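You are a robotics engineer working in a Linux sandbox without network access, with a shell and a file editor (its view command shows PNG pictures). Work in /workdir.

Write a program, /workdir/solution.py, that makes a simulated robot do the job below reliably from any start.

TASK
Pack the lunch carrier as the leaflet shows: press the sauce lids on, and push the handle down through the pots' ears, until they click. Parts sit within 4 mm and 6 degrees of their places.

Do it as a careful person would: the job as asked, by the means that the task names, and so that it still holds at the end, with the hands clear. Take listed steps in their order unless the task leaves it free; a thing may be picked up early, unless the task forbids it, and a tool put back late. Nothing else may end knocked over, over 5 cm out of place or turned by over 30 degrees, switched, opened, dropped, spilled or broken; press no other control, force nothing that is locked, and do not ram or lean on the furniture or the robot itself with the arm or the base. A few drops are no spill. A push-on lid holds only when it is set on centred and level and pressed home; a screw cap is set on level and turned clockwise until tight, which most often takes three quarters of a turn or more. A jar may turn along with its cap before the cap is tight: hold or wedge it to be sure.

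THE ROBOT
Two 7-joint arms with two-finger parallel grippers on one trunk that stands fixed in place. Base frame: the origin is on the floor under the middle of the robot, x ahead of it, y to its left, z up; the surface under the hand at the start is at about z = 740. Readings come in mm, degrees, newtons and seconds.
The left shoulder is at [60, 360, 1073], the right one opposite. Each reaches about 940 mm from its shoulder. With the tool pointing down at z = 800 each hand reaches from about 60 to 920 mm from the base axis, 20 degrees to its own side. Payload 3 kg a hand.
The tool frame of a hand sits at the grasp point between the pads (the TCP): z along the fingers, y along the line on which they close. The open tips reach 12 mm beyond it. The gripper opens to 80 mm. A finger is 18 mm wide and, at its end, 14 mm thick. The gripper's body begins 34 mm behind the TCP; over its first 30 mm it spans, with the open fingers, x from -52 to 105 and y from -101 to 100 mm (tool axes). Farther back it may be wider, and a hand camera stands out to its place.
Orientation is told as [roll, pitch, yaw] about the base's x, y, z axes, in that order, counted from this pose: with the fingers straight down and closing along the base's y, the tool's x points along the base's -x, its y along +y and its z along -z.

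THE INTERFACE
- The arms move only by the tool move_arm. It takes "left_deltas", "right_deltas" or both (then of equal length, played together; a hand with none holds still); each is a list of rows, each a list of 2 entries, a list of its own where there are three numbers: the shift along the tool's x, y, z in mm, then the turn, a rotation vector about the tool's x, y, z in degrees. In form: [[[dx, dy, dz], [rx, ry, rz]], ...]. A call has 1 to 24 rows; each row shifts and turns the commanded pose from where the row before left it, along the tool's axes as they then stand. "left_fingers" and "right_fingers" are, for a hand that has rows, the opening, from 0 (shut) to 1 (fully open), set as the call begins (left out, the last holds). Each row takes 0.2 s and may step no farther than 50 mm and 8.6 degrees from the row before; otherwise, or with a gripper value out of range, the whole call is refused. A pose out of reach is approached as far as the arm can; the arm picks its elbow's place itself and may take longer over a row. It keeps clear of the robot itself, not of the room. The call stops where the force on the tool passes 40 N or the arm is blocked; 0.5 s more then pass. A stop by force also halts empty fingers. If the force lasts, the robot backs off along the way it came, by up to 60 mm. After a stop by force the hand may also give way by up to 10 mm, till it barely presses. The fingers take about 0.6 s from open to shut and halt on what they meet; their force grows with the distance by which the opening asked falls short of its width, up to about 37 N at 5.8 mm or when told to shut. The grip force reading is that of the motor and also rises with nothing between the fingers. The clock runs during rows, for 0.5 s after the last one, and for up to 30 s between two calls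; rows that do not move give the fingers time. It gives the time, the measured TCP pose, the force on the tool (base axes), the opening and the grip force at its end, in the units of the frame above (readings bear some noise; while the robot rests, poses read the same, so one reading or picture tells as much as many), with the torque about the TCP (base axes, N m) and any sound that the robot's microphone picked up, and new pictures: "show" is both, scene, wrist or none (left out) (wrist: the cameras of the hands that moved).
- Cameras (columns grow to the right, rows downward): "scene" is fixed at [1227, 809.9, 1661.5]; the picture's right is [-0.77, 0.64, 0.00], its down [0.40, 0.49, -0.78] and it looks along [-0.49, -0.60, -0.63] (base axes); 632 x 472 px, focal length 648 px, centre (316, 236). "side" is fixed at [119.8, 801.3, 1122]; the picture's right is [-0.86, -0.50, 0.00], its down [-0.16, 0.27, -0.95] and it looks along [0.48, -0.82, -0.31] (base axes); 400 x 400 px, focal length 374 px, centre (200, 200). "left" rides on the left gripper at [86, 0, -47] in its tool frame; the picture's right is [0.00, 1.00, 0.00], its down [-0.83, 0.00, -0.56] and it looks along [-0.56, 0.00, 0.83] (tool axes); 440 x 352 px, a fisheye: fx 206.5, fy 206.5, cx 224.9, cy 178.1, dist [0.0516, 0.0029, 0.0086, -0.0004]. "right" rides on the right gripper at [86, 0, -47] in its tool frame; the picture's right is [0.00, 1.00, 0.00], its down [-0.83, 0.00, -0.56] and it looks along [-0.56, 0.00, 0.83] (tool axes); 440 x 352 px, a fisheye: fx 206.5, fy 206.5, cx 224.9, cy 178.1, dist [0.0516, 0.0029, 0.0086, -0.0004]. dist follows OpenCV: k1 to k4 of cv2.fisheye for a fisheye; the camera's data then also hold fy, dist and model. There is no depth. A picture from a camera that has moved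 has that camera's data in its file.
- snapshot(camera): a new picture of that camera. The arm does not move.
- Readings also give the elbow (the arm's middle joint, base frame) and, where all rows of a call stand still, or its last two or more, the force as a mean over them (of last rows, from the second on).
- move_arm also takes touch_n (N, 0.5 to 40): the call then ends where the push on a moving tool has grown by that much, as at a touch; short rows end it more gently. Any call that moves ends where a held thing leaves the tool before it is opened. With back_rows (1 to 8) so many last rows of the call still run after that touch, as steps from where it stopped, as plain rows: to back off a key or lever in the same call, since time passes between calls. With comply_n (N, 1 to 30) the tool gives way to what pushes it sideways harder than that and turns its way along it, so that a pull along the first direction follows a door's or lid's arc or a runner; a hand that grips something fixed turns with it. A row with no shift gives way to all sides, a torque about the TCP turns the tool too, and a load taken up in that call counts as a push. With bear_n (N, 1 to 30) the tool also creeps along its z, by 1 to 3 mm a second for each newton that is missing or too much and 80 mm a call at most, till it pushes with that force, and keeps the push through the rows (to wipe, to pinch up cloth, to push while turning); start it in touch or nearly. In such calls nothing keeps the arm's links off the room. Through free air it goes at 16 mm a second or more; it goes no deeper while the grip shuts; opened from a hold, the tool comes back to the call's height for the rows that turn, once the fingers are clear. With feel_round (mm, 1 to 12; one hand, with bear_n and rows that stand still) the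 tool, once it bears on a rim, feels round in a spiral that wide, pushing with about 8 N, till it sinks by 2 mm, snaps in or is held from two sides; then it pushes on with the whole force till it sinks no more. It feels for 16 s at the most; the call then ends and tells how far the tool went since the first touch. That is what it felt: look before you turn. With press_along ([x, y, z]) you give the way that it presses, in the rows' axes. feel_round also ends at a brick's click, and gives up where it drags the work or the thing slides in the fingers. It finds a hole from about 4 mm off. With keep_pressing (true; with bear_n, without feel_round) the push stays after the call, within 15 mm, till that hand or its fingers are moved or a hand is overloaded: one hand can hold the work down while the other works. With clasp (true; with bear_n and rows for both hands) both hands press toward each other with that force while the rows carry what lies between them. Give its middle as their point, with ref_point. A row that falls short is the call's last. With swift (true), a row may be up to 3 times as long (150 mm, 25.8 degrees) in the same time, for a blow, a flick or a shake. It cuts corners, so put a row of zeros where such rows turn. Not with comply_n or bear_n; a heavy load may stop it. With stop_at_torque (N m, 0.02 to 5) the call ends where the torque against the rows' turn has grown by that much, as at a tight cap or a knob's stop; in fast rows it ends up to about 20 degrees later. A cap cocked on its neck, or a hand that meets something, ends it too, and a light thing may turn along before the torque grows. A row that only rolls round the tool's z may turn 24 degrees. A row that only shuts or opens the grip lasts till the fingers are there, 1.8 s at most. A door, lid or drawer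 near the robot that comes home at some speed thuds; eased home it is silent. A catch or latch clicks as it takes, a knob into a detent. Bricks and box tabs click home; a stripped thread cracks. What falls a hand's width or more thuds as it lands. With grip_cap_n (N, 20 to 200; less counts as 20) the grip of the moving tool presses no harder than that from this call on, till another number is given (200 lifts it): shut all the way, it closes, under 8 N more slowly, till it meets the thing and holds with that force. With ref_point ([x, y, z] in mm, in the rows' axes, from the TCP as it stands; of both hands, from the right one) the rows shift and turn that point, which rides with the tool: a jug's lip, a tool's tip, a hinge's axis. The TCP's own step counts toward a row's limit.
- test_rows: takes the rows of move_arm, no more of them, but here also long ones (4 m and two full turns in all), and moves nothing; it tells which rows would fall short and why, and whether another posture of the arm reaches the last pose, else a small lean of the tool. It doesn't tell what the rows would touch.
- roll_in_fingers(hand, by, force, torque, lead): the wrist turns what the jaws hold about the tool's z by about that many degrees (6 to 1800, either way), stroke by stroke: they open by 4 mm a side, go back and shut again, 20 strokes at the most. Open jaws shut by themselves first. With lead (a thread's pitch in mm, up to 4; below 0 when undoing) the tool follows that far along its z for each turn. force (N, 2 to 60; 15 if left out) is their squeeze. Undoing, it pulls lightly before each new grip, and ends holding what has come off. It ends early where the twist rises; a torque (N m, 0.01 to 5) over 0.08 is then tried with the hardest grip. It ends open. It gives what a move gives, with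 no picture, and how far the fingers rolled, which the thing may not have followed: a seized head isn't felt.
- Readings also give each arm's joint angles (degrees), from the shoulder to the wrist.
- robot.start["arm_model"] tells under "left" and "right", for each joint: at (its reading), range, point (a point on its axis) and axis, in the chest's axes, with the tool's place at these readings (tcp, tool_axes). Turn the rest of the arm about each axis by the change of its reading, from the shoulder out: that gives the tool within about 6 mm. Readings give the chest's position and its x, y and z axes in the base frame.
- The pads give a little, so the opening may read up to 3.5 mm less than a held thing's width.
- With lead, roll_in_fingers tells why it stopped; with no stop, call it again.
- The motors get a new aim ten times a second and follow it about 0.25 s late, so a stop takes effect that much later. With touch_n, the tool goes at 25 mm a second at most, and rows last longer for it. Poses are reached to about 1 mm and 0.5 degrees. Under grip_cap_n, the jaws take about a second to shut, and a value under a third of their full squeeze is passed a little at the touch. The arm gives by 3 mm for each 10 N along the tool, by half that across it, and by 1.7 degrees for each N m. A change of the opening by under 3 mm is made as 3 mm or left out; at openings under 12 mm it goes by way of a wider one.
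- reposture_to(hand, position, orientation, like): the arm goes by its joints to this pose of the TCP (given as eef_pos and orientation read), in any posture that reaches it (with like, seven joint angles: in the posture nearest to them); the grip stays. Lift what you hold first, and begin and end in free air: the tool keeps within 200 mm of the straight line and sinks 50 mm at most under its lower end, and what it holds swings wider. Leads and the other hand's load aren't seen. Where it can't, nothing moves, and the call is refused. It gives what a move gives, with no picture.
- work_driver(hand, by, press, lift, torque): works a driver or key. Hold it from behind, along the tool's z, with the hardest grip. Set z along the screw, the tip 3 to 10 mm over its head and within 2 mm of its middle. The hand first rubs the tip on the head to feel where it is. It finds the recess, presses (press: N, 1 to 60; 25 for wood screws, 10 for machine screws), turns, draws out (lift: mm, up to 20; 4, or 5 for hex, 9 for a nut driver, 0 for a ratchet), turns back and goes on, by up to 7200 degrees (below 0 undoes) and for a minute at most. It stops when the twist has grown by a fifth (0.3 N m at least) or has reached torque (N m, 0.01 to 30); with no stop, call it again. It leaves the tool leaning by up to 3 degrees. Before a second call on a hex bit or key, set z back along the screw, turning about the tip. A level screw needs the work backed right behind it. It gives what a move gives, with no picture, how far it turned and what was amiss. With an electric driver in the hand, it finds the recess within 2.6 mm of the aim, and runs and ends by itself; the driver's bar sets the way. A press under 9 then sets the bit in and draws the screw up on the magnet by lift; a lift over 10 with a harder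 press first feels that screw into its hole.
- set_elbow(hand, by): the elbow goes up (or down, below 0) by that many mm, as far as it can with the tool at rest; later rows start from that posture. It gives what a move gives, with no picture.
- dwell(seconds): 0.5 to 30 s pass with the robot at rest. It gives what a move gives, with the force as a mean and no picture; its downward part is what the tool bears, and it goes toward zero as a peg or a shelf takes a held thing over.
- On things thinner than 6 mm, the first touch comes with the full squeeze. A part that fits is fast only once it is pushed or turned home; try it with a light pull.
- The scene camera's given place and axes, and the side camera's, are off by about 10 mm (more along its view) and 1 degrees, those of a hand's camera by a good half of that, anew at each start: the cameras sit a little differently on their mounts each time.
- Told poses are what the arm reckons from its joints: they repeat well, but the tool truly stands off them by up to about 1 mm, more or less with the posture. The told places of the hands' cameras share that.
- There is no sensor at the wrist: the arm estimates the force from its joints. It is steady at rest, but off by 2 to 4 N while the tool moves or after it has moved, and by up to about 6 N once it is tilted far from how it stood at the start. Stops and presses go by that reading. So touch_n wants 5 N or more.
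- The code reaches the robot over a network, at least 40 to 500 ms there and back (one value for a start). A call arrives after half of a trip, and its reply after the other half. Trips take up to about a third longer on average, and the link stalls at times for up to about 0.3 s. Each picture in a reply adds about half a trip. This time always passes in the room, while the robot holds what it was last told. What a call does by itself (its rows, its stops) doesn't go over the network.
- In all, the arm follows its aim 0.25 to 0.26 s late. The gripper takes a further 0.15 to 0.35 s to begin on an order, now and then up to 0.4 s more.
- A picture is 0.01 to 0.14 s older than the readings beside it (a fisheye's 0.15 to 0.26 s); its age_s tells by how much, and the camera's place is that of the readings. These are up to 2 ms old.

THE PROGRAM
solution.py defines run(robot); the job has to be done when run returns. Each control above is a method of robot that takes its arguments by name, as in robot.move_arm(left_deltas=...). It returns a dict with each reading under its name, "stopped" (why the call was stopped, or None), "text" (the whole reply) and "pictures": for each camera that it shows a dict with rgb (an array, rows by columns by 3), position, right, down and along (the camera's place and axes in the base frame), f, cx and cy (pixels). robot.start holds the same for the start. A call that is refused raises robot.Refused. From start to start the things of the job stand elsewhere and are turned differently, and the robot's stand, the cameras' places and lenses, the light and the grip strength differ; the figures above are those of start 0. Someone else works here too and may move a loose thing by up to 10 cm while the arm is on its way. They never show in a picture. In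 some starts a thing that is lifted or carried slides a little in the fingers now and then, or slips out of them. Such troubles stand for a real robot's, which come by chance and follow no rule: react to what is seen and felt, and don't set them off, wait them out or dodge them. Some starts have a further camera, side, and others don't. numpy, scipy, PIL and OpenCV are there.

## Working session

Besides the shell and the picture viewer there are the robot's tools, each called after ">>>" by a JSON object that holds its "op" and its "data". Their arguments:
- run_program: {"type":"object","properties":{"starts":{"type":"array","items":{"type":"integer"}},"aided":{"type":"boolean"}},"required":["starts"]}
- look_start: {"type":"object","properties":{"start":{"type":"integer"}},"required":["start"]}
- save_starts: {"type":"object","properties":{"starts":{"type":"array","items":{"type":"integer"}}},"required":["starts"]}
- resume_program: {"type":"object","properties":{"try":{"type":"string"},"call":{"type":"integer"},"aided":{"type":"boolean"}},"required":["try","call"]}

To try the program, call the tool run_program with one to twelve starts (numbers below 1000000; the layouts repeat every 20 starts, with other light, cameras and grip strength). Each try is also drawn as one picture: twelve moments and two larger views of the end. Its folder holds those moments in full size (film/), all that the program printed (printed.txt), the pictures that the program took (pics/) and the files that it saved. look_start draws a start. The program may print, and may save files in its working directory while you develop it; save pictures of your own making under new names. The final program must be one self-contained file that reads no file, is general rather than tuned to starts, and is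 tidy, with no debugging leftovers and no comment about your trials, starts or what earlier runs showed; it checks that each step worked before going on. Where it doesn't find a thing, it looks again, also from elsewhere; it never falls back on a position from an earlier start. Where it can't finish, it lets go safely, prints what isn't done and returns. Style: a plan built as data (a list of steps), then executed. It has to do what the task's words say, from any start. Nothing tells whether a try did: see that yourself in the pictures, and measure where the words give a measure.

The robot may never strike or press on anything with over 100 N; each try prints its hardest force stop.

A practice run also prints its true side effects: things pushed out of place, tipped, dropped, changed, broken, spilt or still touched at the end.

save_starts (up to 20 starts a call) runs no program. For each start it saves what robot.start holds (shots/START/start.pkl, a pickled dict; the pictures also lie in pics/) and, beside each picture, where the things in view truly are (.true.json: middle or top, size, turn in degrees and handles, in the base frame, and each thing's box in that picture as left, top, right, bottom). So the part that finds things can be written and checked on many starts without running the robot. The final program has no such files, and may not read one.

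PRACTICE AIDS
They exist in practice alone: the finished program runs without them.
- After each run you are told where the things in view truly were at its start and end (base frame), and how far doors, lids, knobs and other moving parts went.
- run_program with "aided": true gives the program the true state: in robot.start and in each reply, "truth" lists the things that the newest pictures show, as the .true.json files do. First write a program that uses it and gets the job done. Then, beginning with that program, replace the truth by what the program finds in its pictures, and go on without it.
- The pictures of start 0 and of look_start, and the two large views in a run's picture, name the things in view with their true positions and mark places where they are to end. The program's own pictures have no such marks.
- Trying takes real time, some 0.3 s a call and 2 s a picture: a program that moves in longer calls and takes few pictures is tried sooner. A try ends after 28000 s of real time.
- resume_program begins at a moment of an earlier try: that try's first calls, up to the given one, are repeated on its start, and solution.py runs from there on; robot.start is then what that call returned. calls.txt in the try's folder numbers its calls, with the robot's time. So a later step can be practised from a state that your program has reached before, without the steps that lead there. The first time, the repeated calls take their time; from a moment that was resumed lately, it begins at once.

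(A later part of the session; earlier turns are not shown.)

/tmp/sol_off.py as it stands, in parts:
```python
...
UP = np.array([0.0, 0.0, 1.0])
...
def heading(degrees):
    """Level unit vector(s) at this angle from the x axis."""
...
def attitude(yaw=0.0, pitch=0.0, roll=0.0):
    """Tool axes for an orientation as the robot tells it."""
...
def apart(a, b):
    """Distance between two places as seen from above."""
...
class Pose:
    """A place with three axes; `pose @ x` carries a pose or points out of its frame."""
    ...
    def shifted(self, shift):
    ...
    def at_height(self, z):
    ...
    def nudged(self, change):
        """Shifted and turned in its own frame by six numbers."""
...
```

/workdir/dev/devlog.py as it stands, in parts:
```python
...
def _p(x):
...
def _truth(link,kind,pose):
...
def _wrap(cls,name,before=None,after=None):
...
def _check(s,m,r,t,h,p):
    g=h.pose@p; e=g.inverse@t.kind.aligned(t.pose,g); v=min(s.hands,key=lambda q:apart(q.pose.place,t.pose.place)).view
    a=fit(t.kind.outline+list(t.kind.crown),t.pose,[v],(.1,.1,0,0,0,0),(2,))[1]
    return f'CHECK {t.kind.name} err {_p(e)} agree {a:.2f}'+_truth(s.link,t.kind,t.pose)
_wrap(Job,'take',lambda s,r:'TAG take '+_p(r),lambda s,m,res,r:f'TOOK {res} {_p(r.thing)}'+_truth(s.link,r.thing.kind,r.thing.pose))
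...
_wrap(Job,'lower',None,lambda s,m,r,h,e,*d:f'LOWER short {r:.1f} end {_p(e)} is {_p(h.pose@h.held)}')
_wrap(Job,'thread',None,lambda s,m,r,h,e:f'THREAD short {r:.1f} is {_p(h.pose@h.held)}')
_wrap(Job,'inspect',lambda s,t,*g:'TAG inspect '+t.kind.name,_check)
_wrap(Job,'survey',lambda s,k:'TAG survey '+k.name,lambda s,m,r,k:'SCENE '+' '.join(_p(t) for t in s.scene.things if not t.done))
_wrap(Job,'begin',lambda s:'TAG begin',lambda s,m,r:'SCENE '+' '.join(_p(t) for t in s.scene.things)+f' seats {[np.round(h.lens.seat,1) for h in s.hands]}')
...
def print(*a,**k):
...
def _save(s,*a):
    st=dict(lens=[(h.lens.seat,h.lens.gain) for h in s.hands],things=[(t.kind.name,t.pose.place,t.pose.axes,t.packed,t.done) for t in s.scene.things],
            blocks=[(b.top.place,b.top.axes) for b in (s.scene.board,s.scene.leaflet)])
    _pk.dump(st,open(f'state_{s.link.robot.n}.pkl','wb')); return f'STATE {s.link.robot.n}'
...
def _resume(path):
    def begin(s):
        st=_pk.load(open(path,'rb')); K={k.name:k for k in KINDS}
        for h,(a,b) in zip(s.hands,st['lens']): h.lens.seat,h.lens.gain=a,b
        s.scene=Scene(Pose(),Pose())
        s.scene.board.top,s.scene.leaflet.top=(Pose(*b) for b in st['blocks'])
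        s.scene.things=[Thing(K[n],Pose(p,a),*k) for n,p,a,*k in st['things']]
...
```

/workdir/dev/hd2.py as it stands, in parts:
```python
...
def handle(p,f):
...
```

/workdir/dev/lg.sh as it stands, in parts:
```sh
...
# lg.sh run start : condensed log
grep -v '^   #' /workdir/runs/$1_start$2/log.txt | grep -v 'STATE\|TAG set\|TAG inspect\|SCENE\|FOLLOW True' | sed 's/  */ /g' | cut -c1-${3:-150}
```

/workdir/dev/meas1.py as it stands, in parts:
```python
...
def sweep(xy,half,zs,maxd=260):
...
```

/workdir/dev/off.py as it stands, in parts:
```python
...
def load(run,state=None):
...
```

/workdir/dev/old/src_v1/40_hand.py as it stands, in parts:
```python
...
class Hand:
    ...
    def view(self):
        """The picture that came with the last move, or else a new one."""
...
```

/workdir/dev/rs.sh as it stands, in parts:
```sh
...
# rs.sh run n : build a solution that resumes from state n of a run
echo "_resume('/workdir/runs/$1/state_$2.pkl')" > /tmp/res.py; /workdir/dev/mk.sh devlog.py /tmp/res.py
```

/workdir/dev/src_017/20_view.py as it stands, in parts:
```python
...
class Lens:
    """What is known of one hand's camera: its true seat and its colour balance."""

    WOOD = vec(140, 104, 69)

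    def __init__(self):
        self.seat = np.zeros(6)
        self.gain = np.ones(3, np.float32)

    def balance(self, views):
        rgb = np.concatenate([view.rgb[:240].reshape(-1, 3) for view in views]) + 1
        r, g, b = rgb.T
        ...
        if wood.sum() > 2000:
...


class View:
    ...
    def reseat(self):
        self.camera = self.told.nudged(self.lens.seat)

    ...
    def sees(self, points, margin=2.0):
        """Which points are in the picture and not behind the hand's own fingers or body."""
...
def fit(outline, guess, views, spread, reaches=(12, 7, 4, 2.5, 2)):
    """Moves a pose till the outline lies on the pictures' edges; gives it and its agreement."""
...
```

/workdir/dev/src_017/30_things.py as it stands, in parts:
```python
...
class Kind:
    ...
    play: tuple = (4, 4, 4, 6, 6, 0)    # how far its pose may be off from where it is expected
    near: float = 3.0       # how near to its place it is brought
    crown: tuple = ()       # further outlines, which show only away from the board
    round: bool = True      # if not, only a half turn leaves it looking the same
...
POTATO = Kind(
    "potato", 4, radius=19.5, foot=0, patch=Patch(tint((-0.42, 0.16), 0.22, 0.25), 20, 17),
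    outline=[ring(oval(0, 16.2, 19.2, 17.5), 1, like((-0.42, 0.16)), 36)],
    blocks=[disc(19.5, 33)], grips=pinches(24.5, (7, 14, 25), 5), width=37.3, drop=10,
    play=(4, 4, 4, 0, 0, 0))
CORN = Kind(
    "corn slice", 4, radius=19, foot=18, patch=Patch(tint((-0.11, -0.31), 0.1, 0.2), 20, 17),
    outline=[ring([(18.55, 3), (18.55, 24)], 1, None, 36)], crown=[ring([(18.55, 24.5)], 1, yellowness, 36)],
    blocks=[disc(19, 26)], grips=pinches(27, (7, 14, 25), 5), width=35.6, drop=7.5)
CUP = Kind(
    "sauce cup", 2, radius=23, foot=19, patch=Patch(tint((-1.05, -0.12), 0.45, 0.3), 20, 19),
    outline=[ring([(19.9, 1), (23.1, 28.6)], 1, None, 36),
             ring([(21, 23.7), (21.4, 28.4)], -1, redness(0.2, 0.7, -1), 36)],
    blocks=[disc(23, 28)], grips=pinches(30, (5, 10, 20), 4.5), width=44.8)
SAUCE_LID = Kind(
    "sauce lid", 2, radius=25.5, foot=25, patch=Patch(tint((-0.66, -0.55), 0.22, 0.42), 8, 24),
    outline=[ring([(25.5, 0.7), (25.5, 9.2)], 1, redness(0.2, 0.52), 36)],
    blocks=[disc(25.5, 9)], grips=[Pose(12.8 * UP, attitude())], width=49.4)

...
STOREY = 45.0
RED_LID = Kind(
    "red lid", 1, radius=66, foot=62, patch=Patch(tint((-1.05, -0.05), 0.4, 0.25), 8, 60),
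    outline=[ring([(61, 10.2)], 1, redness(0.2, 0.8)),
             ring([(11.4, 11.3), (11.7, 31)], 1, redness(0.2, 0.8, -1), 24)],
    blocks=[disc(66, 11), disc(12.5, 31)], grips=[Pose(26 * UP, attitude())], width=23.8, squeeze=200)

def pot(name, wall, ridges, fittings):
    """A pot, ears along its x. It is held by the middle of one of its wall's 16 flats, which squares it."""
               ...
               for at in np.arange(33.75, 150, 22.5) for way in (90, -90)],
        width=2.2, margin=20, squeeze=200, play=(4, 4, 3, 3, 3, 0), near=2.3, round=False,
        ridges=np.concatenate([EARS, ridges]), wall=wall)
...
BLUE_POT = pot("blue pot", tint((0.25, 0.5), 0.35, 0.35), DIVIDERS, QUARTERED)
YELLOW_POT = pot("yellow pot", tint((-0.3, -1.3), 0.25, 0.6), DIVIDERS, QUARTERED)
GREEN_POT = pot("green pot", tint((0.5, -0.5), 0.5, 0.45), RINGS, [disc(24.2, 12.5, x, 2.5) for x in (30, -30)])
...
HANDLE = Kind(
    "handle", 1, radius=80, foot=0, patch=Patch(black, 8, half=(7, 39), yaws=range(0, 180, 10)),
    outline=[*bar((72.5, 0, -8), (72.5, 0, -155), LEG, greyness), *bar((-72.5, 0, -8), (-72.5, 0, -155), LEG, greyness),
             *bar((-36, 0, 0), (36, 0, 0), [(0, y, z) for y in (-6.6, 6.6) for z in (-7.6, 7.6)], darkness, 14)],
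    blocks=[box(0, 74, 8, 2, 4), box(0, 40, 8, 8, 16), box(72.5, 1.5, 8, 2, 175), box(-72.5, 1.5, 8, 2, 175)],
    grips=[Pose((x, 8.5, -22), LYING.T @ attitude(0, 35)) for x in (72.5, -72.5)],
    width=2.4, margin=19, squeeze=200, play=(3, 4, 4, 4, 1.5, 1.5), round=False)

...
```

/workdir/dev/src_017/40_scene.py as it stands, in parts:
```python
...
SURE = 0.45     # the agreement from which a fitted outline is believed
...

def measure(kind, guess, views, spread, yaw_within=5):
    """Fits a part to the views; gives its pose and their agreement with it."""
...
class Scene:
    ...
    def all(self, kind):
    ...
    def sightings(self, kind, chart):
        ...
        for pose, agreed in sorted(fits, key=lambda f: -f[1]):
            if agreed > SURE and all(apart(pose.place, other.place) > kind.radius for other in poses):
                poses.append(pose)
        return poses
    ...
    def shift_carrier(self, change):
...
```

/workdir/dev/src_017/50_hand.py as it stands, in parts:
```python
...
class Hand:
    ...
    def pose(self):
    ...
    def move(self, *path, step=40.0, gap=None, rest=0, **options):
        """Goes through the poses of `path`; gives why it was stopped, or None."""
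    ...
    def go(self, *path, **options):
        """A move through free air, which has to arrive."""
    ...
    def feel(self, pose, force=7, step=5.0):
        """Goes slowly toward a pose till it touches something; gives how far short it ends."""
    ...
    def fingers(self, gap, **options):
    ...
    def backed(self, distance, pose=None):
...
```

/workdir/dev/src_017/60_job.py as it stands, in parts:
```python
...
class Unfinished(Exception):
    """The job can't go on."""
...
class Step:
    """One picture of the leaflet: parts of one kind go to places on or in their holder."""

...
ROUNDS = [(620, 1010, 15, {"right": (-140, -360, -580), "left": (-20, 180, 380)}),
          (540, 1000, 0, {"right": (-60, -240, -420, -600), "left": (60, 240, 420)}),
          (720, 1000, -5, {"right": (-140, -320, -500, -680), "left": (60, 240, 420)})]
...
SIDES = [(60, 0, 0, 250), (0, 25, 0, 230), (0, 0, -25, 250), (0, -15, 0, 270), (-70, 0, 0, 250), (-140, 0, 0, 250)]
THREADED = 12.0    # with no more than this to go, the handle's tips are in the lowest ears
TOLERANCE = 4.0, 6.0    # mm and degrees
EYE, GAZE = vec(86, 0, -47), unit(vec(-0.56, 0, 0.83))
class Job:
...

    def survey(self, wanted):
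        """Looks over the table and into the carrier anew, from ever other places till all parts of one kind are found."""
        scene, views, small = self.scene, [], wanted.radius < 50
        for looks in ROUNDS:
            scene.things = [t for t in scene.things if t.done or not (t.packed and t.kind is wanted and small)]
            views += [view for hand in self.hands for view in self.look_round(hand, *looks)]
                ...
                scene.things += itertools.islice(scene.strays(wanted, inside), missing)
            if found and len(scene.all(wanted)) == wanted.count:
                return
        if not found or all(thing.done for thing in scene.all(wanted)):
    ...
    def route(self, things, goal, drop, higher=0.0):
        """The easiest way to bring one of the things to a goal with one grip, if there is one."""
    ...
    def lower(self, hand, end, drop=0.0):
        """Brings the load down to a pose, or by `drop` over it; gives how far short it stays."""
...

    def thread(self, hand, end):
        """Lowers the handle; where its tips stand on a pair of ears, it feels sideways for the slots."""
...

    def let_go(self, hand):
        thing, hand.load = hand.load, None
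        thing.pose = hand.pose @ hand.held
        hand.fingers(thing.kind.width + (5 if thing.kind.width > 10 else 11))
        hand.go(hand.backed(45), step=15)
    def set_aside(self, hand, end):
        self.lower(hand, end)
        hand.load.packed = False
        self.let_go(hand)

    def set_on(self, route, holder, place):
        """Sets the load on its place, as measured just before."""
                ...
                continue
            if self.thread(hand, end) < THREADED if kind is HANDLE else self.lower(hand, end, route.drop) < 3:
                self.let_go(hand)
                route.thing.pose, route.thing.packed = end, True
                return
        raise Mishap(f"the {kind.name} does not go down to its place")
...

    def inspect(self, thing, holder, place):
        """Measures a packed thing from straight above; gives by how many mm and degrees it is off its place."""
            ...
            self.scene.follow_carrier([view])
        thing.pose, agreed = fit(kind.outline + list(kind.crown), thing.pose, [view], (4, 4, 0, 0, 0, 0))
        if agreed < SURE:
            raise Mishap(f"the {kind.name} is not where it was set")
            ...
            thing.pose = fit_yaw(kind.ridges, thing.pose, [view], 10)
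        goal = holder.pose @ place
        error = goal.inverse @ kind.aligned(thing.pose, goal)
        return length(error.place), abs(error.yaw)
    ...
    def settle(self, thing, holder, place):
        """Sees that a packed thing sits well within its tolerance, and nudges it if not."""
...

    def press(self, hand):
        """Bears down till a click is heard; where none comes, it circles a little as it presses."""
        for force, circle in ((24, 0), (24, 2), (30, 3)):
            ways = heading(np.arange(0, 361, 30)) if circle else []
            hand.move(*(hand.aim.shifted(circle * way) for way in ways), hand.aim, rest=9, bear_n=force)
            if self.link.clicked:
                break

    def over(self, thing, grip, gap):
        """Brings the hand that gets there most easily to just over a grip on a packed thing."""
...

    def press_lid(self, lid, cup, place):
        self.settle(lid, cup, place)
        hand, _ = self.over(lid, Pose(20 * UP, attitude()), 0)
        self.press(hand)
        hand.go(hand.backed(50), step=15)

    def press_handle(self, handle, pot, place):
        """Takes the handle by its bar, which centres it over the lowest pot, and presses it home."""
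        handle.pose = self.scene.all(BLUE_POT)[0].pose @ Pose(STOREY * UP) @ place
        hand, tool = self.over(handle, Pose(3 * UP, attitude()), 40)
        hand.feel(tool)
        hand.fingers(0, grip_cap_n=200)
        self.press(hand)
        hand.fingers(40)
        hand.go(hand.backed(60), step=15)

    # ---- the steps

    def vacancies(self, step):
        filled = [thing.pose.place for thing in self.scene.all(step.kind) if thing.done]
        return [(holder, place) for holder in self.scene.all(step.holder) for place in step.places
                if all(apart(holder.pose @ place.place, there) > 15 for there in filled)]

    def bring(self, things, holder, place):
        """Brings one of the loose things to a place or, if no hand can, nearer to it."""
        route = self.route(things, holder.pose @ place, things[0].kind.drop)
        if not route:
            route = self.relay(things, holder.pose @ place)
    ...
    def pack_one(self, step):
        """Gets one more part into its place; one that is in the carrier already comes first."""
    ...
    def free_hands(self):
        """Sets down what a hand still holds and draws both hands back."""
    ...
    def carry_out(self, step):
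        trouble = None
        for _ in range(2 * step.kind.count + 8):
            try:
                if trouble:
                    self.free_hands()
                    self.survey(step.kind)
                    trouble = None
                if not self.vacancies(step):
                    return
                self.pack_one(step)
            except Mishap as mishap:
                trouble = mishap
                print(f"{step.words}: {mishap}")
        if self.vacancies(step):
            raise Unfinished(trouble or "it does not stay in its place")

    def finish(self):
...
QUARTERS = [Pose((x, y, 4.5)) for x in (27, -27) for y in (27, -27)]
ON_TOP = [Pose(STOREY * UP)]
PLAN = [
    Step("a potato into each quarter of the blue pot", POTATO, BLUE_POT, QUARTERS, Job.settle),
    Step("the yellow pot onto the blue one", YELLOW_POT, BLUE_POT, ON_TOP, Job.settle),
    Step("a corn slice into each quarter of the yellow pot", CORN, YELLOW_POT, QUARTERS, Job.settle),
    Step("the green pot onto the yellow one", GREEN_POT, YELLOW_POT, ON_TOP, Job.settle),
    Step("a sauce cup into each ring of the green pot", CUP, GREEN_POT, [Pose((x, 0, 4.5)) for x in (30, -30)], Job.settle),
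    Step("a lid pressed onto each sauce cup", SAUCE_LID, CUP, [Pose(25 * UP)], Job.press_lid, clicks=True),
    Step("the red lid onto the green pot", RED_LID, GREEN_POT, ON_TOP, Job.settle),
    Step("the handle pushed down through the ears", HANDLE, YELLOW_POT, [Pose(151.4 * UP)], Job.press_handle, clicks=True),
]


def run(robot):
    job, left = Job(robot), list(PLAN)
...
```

```bash
cd /workdir/dev; python3 - <<'E'
import re
def sub(f,a,b,n=1):
    s=open('src/'+f).read(); assert s.count(a)>=1,(f,a); assert n!=1 or s.count(a)==1,(f,a,s.count(a)); open('src/'+f,'w').write(s.replace(a,b))
V,T,S,H,J='20_view.py','30_things.py','40_scene.py','50_hand.py','60_job.py'
sub(V,'''its true seat and its colour balance."""''','''its true seat, its colour balance and the shift that makes it agree with the hand."""''')
sub(V,'''        self.seat = np.zeros(6)
''','''        self.seat, self.shift = np.zeros(6), np.zeros(3)
''')
sub(V,'self.camera = self.told.nudged(self.lens.seat)','self.camera = self.told.nudged(self.lens.seat).shifted(self.lens.shift)')
sub(T,'''    near: float = 3.0       # how near to its place it is brought
''','''    near: float = 2.5       # how near to its place it is brought
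    slack: float = 3.0      # how far it may stay short of its place as it is lowered
''')
sub(T,"grips=[Pose(12.8 * UP, attitude())], width=49.4)","grips=[Pose(12.8 * UP, attitude())], width=49.4, drop=2.5, near=3)")
sub(T,"width=23.8, squeeze=200)","width=23.8, squeeze=200, near=1.8)")
sub(T,"near=2.3,","near=1.6,")
sub(T,"play=(3, 4, 4, 4, 1.5, 1.5), round=False)","play=(3, 4, 4, 4, 1.5, 1.5), slack=12, round=False)")
sub(S,'''def measure(kind''','''def in_view(kind, pose, views):
    """The share of a part that at least one of the views shows."""
    points = pose @ np.concatenate([sweep.corners.mean(1) for sweep in kind.outline])
    return np.any([view.sees(points) for view in views], 0).mean()


def measure(kind''')
sub(S,'''            if agreed > SURE and all(apart(pose.place, other.place) > kind.radius for other in poses):
''','''            new = all(apart(pose.place, other.place) > kind.radius for other in poses)
            if new and agreed > SURE and in_view(kind, pose, chart.views) > 0.5:
''')
sub(J,'''THREADED = 12.0    # with no more than this to go, the handle's tips are in the lowest ears
''','''# The sideways steps by which the way down is sought for a part that stands on an edge.
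ASIDES = [step * heading(way) for step in (2.2, 4) for way in (0, 180, 90, 270)]
''')
sub(J,'''    def survey(self, wanted):
        """Looks over the table and into the carrier anew, from ever other places till all parts of one kind are found."""
        scene, views, small = self.scene, [], wanted.radius < 50
        for looks in ROUNDS:
''','''    def survey(self, wanted, least_rounds=1):
        """Looks over the table and into the carrier anew, from ever other places till all parts of one kind are found."""
        scene, views, small = self.scene, [], wanted.radius < 50
        for rounds, looks in enumerate(ROUNDS, 1):
''')
sub(J,'''            if found and len(scene.all(wanted)) == wanted.count:
''','''            if found and len(scene.all(wanted)) == wanted.count and rounds >= least_rounds:
''')
s=open('src/'+J).read()
a,b=s.index('    def thread('),s.index('    def let_go(')
s=s[:a]+'''    def work_down(self, hand, end, drop):
        """Lowers the load, feeling sideways for the way where it stands on an edge; tells if it got down."""
        tool, least, offset = end.shifted(drop * UP) @ hand.held.inverse, np.inf, np.zeros(3)
        short = self.lower(hand, end, drop)
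        while short > hand.load.kind.slack:
            if short < least - 10:
                least, offsets = short, [offset + end.axes @ aside for aside in ASIDES]
            if not offsets:
                return False
            offset, lifted = offsets.pop(0), hand.aim.shifted(4 * UP)
            hand.go(lifted, tool.shifted(offset).at_height(lifted.place[2]), step=4)
            short = hand.feel(tool.shifted(offset), step=4)
        return True

'''+s[b:]
a,b=s.index('    def press(self'),s.index('    def over(')
s=s[:a]+'''    def press(self, hand):
        """Bears down firmly, then eases off; tells whether a click has been heard."""
        hand.move(rest=9, bear_n=24)
        hand.move(rest=4, bear_n=6)
        return self.link.clicked

'''+s[b:]
a,b=s.index('    def press_lid('),s.index('    # ---- the steps')
s=s[:a]+'''    def press_lid(self, lid, cup, place):
        """Presses a lid with shut fingers; one that is perched on the rim is rubbed round till it drops on."""
        if not self.link.clicked:
            self.settle(lid, cup, place)
        hand, _ = self.over(lid, Pose(20 * UP, attitude()), 0)
        self.press(hand)
        for circle in (2, 3.5):
            if not self.link.clicked:
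                hand.move(*(hand.aim.shifted(circle * way) for way in heading(np.arange(0, 361, 30))), hand.aim, bear_n=8)
                self.press(hand)
        hand.go(hand.backed(50), step=15)

    def press_handle(self, handle, pot, place):
        """Takes the handle by its bar, which centres it, and presses; where it doesn't catch, again a little aside."""
        handle.pose = pot.pose @ place
        hand, tool = self.over(handle, Pose(3 * UP, attitude()), 40)
        hand.feel(tool)
        hand.fingers(0, grip_cap_n=200)
        self.press(hand)
        for aside in ASIDES:
            if not self.link.clicked:
                hand.move(hand.aim.shifted(6 * UP), tool.shifted(pot.pose.axes @ aside + 6 * UP), step=4)
                self.press(hand)
        hand.fingers(40)
        hand.go(hand.backed(60), step=15)

'''+s[b:]
open('src/'+J,'w').write(s)
sub(J,'''eases off; tells whether a click has been heard."""
        hand.move(rest=9, bear_n=24)
        hand.move(rest=4, bear_n=6)
        return self.link.clicked
''','''eases off."""
        hand.move(rest=9, bear_n=24)
        hand.move(rest=4, bear_n=6)
''')
sub(J,'''            if self.thread(hand, end) < THREADED if kind is HANDLE else self.lower(hand, end, route.drop) < 3:
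                self.let_go(hand)
                route.thing.pose, route.thing.packed = end, True
''','''            if self.work_down(hand, end, route.drop):
                self.let_go(hand, end)
                route.thing.packed = True
''')
sub(J,'''    def let_go(self, hand):
        thing, hand.load = hand.load, None
        thing.pose = hand.pose @ hand.held
''','''    def let_go(self, hand, end):
        """Opens the fingers and draws back; the load sinks straight down to the height of `end`."""
        thing, hand.load = hand.load, None
        thing.pose = Pose(hand.pose @ hand.held.place, end.axes).at_height(end.place[2])
''')
sub(J,'''        hand.load.packed = False
        self.let_go(hand)
''','''        hand.load.packed = False
        self.let_go(hand, end)
''')
sub(J,'''        self.let_go(hand)
        thing.pose = route.end
''','''        self.let_go(hand, route.end)
''')
sub(J,'''    def inspect(self''','''    def align_cameras(self, error):
        """Takes up a part of the gap between where a hand left a thing and where it is then seen."""
        change = -0.3 * np.clip(error, -1.5, 1.5) * (1, 1, 0)
        for hand in self.hands:
            hand.lens.shift += change
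        self.scene.shift_carrier(Pose(change))

    def inspect(self''')
sub(J,'''        thing.pose, agreed = fit(kind.outline + list(kind.crown), thing.pose, [view], (4, 4, 0, 0, 0, 0))
''','''        left_at = thing.pose
        thing.pose, agreed = fit(kind.outline + list(kind.crown), left_at, [view], (4, 4, 0, 0, 0, 0))
''')
sub(J,'''        goal = holder.pose @ place
        error =''','''        self.align_cameras(thing.pose.place - left_at.place)
        goal = holder.pose @ place
        error =''')
sub(J,'''        trouble = None
        for _ in range(2 * step.kind.count + 8):
            try:
                if trouble:
                    self.free_hands()
                    self.survey(step.kind)
                    trouble = None
                if not self.vacancies(step):
                    return
                self.pack_one(step)
            except Mishap as mishap:
                trouble = mishap
                print(f"{step.words}: {mishap}")
        if self.vacancies(step):
            raise Unfinished(trouble or "it does not stay in its place")
''','''        """Packs all parts of a step; the more mishaps in a row, the more thoroughly it looks round before going on."""
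        mishaps = []
        for _ in range(2 * step.kind.count + 8):
            try:
                if mishaps:
                    self.free_hands()
                    self.survey(step.kind, len(mishaps))
                self.pack_one(step)
                mishaps = []
            except Mishap as mishap:
                mishaps.append(mishap)
                print(f"{step.words}: {mishap}")
            if not self.vacancies(step):
                return
        raise Unfinished(mishaps[-1] if mishaps else "it does not stay in its place")
''')
s=open('src/'+J).read()
a,b=s.index('ON_TOP = ['),s.index('def run(')
s=s[:a]+'''PLAN = [
    Step("a potato into each quarter of the blue pot", POTATO, BLUE_POT, QUARTERS, Job.settle),
    Step("the yellow pot onto the blue one", YELLOW_POT, BLUE_POT, [Pose(STOREY * UP)], Job.settle),
    Step("a corn slice into each quarter of the yellow pot", CORN, YELLOW_POT, QUARTERS, Job.settle),
    Step("the green pot onto the yellow one", GREEN_POT, BLUE_POT, [Pose(2 * STOREY * UP)], Job.settle),
    Step("a sauce cup into each ring of the green pot", CUP, GREEN_POT, [Pose((x, 0, 4.5)) for x in (30, -30)], Job.settle),
    Step("a lid pressed onto each sauce cup", SAUCE_LID, CUP, [Pose(25 * UP)], Job.press_lid, clicks=True),
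    Step("the red lid onto the green pot", RED_LID, BLUE_POT, [Pose(3 * STOREY * UP)], Job.settle),
    Step("the handle pushed down through the ears", HANDLE, BLUE_POT, [Pose(196.4 * UP)], Job.press_handle, clicks=True),
]


'''+s[b:]
open('src/'+J,'w').write(s)
sub(J,'''parts of one kind go to places on or in their holder."""''','''parts of one kind go to places that count from their holder."""''')
d=open('devlog.py').read()
d=d.replace("_wrap(Job,'thread',None,lambda s,m,r,h,e:f'THREAD short {r:.1f} is {_p(h.pose@h.held)}')","_wrap(Job,'work_down',lambda s,*a:s.link.robot.n,lambda s,m,r,h,e,d:f'THREAD {r} calls {s.link.robot.n-m} is {_p(h.pose@h.held)}')")
d=d.replace("lambda s,k:'TAG survey '+k.name,lambda s,m,r,k:","lambda s,k,*a:'TAG survey '+k.name,lambda s,m,r,k,*a:")
d=d.replace("agree {a:.2f}'+_truth(s.link,t.kind,t.pose)","agree {a:.2f} shift {np.round(s.hands[0].lens.shift[:2],1)}'+_truth(s.link,t.kind,t.pose)")
d=d.replace("lens=[(h.lens.seat,h.lens.gain) for h in s.hands],","lens=[(h.lens.seat,h.lens.gain) for h in s.hands],shift=s.hands[0].lens.shift,")
d=d.replace("h.lens.seat,h.lens.gain=a,b","h.lens.seat,h.lens.gain,h.lens.shift=a,b,st.get('shift',np.zeros(3)).copy()")
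open('devlog.py','w').write(d)
E
sed -i "s/grep -v 'STATE/grep -v 'THREAD True calls [34] \\\\|STATE/" lg.sh; cat lg.sh; ./mk.sh devlog.py; cat mock.py | head -70
```

```text
#!/bin/bash
# lg.sh run start : condensed log
grep -v '^   #' /workdir/runs/$1_start$2/log.txt | grep -v 'THREAD True calls [34] \|STATE\|TAG set\|TAG inspect\|SCENE\|FOLLOW True' | sed 's/  */ /g' | cut -c1-${3:-150}
# mock.py layouts : run the job on an ideal robot, with perception patched out
import sys,os,pickle,time,numpy as np, camlib
os.chdir('/tmp')
G={}; exec(compile(open('/workdir/solution.py').read(),'/workdir/solution.py','exec'),G); globals().update({k:v for k,v in G.items() if k not in('print','__name__')})
NM={BLUE_POT:'blue',YELLOW_POT:'yellow',GREEN_POT:'green',RED_LID:'red',POTATO:'potato',CORN:'corn',CUP:'chilli',SAUCE_LID:'cup lid'}
PIC=pickle.load(open('/workdir/shots/0/start.pkl','rb'))['pictures']['right']
def scene_of(s):
    T=camlib.truth(s); y0=[t for t in T if 'yellow' in t['name']][0]['centre'][1]-175
    sc=Scene(Pose((600,y0,748)),upright((819,-42,740),2) if s==2 else Pose((830,y0,740)))
    for k,n in NM.items():
        for t in T:
            if n in t['name']:
                p=upright(vec(*t['centre'][:2],t['centre'][2]-t['size'][2]/2),0 if k.round else t['yaw'])
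                if t['tilt'] and k is not POTATO:
                    c=vec(*t['centre']); st=4*np.eye(3); o=unit(sc.board.beside(c+st)-sc.board.beside(c-st)); R=turn(np.cross(UP,o)*t['tilt']); p=Pose(c-R[:,2]*t['size'][2]/2,R)
                if k is POTATO: p=Pose(vec(*t['centre'])-16.4*UP)
                sc.things.append(Thing(k,p,k is BLUE_POT,k is BLUE_POT))
    sc.things.append(Thing(HANDLE,Pose((681,y0-335,756),LYING))); return sc
class R:
    class Refused(Exception): pass
    def __init__(s):
        s.P={'left':Pose((480,520,1040),attitude()),'right':Pose((480,-520,1040),attitude())}; s.g={'left':80,'right':80}; s.t=0; s.n=0; s.start=s.rep(); s.worst=[]
    def rep(s,**k):
        r={'t':s.t,'chest position':[0,0,1073],'stopped':None,'text':'','pictures':{},**k}
        for h,p in s.P.items():
            r[h+'_eef_pos']=p.place.tolist(); r[h+'_orientation']=Rotation.from_matrix(p.axes@FINGERS_DOWN).as_euler('xyz',degrees=True).round(2).tolist()
            r[h+'_finger_gap']=s.g[h]; r[h+'_grasp_force']=20; r[h+'_force']=[0,0,0]; r[h+'_joint angles']=[0]*7
            A=p.axes; r['pictures'][h]=dict(PIC,position=p@vec(86,0,-47),right=A@vec(0,1,0),down=A@vec(-.83,0,-.56),along=A@vec(-.56,0,.83))
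        return r
    def move_arm(s,**k):
        h='left' if 'left_deltas' in k else 'right'; job=G['_JOB'][-1]; hand=job.hands[h=='left']; rows=k[h+'_deltas']; assert 0<len(rows)<=24
        if h+'_fingers' in k:
            s.g[h]=80*k[h+'_fingers']
            if s.g[h]==0 and 'grip_cap_n' in k: s.g[h]=14 if R.kind is None else R.kind.width
        for d,t in rows:
            assert length(vec(*d))<=50 and length(vec(*t))<=8.6,(d,t)
            s.P[h]=s.P[h]@Pose(d,turn(t))
            if hand.strain(s.P[h])==np.inf: s.worst.append(f'reach{s.P[h].place.round()}')
            if job.scene:
                pts=s.P[h]@gripper(s.g[h])
                for t in job.scene.things+[None]:
                    if t is hand.load or (t and t.kind is R.kind): continue
                    d=min(b.distance(pts).min() for b in (t.blocks if t else job.scene.blocks()[:3]))
                    if d<-0.5: s.worst.append(f'hit {t.kind.name if t else "ground"} {d:.0f} with {R.kind and R.kind.name}')
        s.t+=0.2*len(rows)+1; s.n+=1
        return s.rep(**({'heard':'snap'} if 'bear_n' in k else {}))
G['fit']=lambda o,g,v,s,r=None:(g,.8); G['fit_yaw']=lambda r,p,v,w:p
Scene.notice=lambda s,*a,**k:list(s.things); Scene.examine=lambda s,k,spot,v:(spot,0.)
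_t=Job.take
def take(s,r): R.kind=r.thing.kind; R.out.append(f'{R.kind.name[:2] if R.kind is not SAUCE_LID else "li"}{r.hand.name[0].upper()}{r.cost:.0f}/{180-r.grip.tilt:.0f}'); return _t(s,r)
Job.take=take
if __name__=='__main__':
  for s in map(int,sys.argv[1:]):
    def begin(j): j.scene=scene_of(s)
    Job.begin=begin; R.out=[]; R.kind=None; r=R(); t0=time.time(); G['run'](r)
    print(s,f'{time.time()-t0:.0f}s sim {r.t:.0f} calls {r.n}',' '.join(R.out),sorted(set(r.worst))[:6])
```

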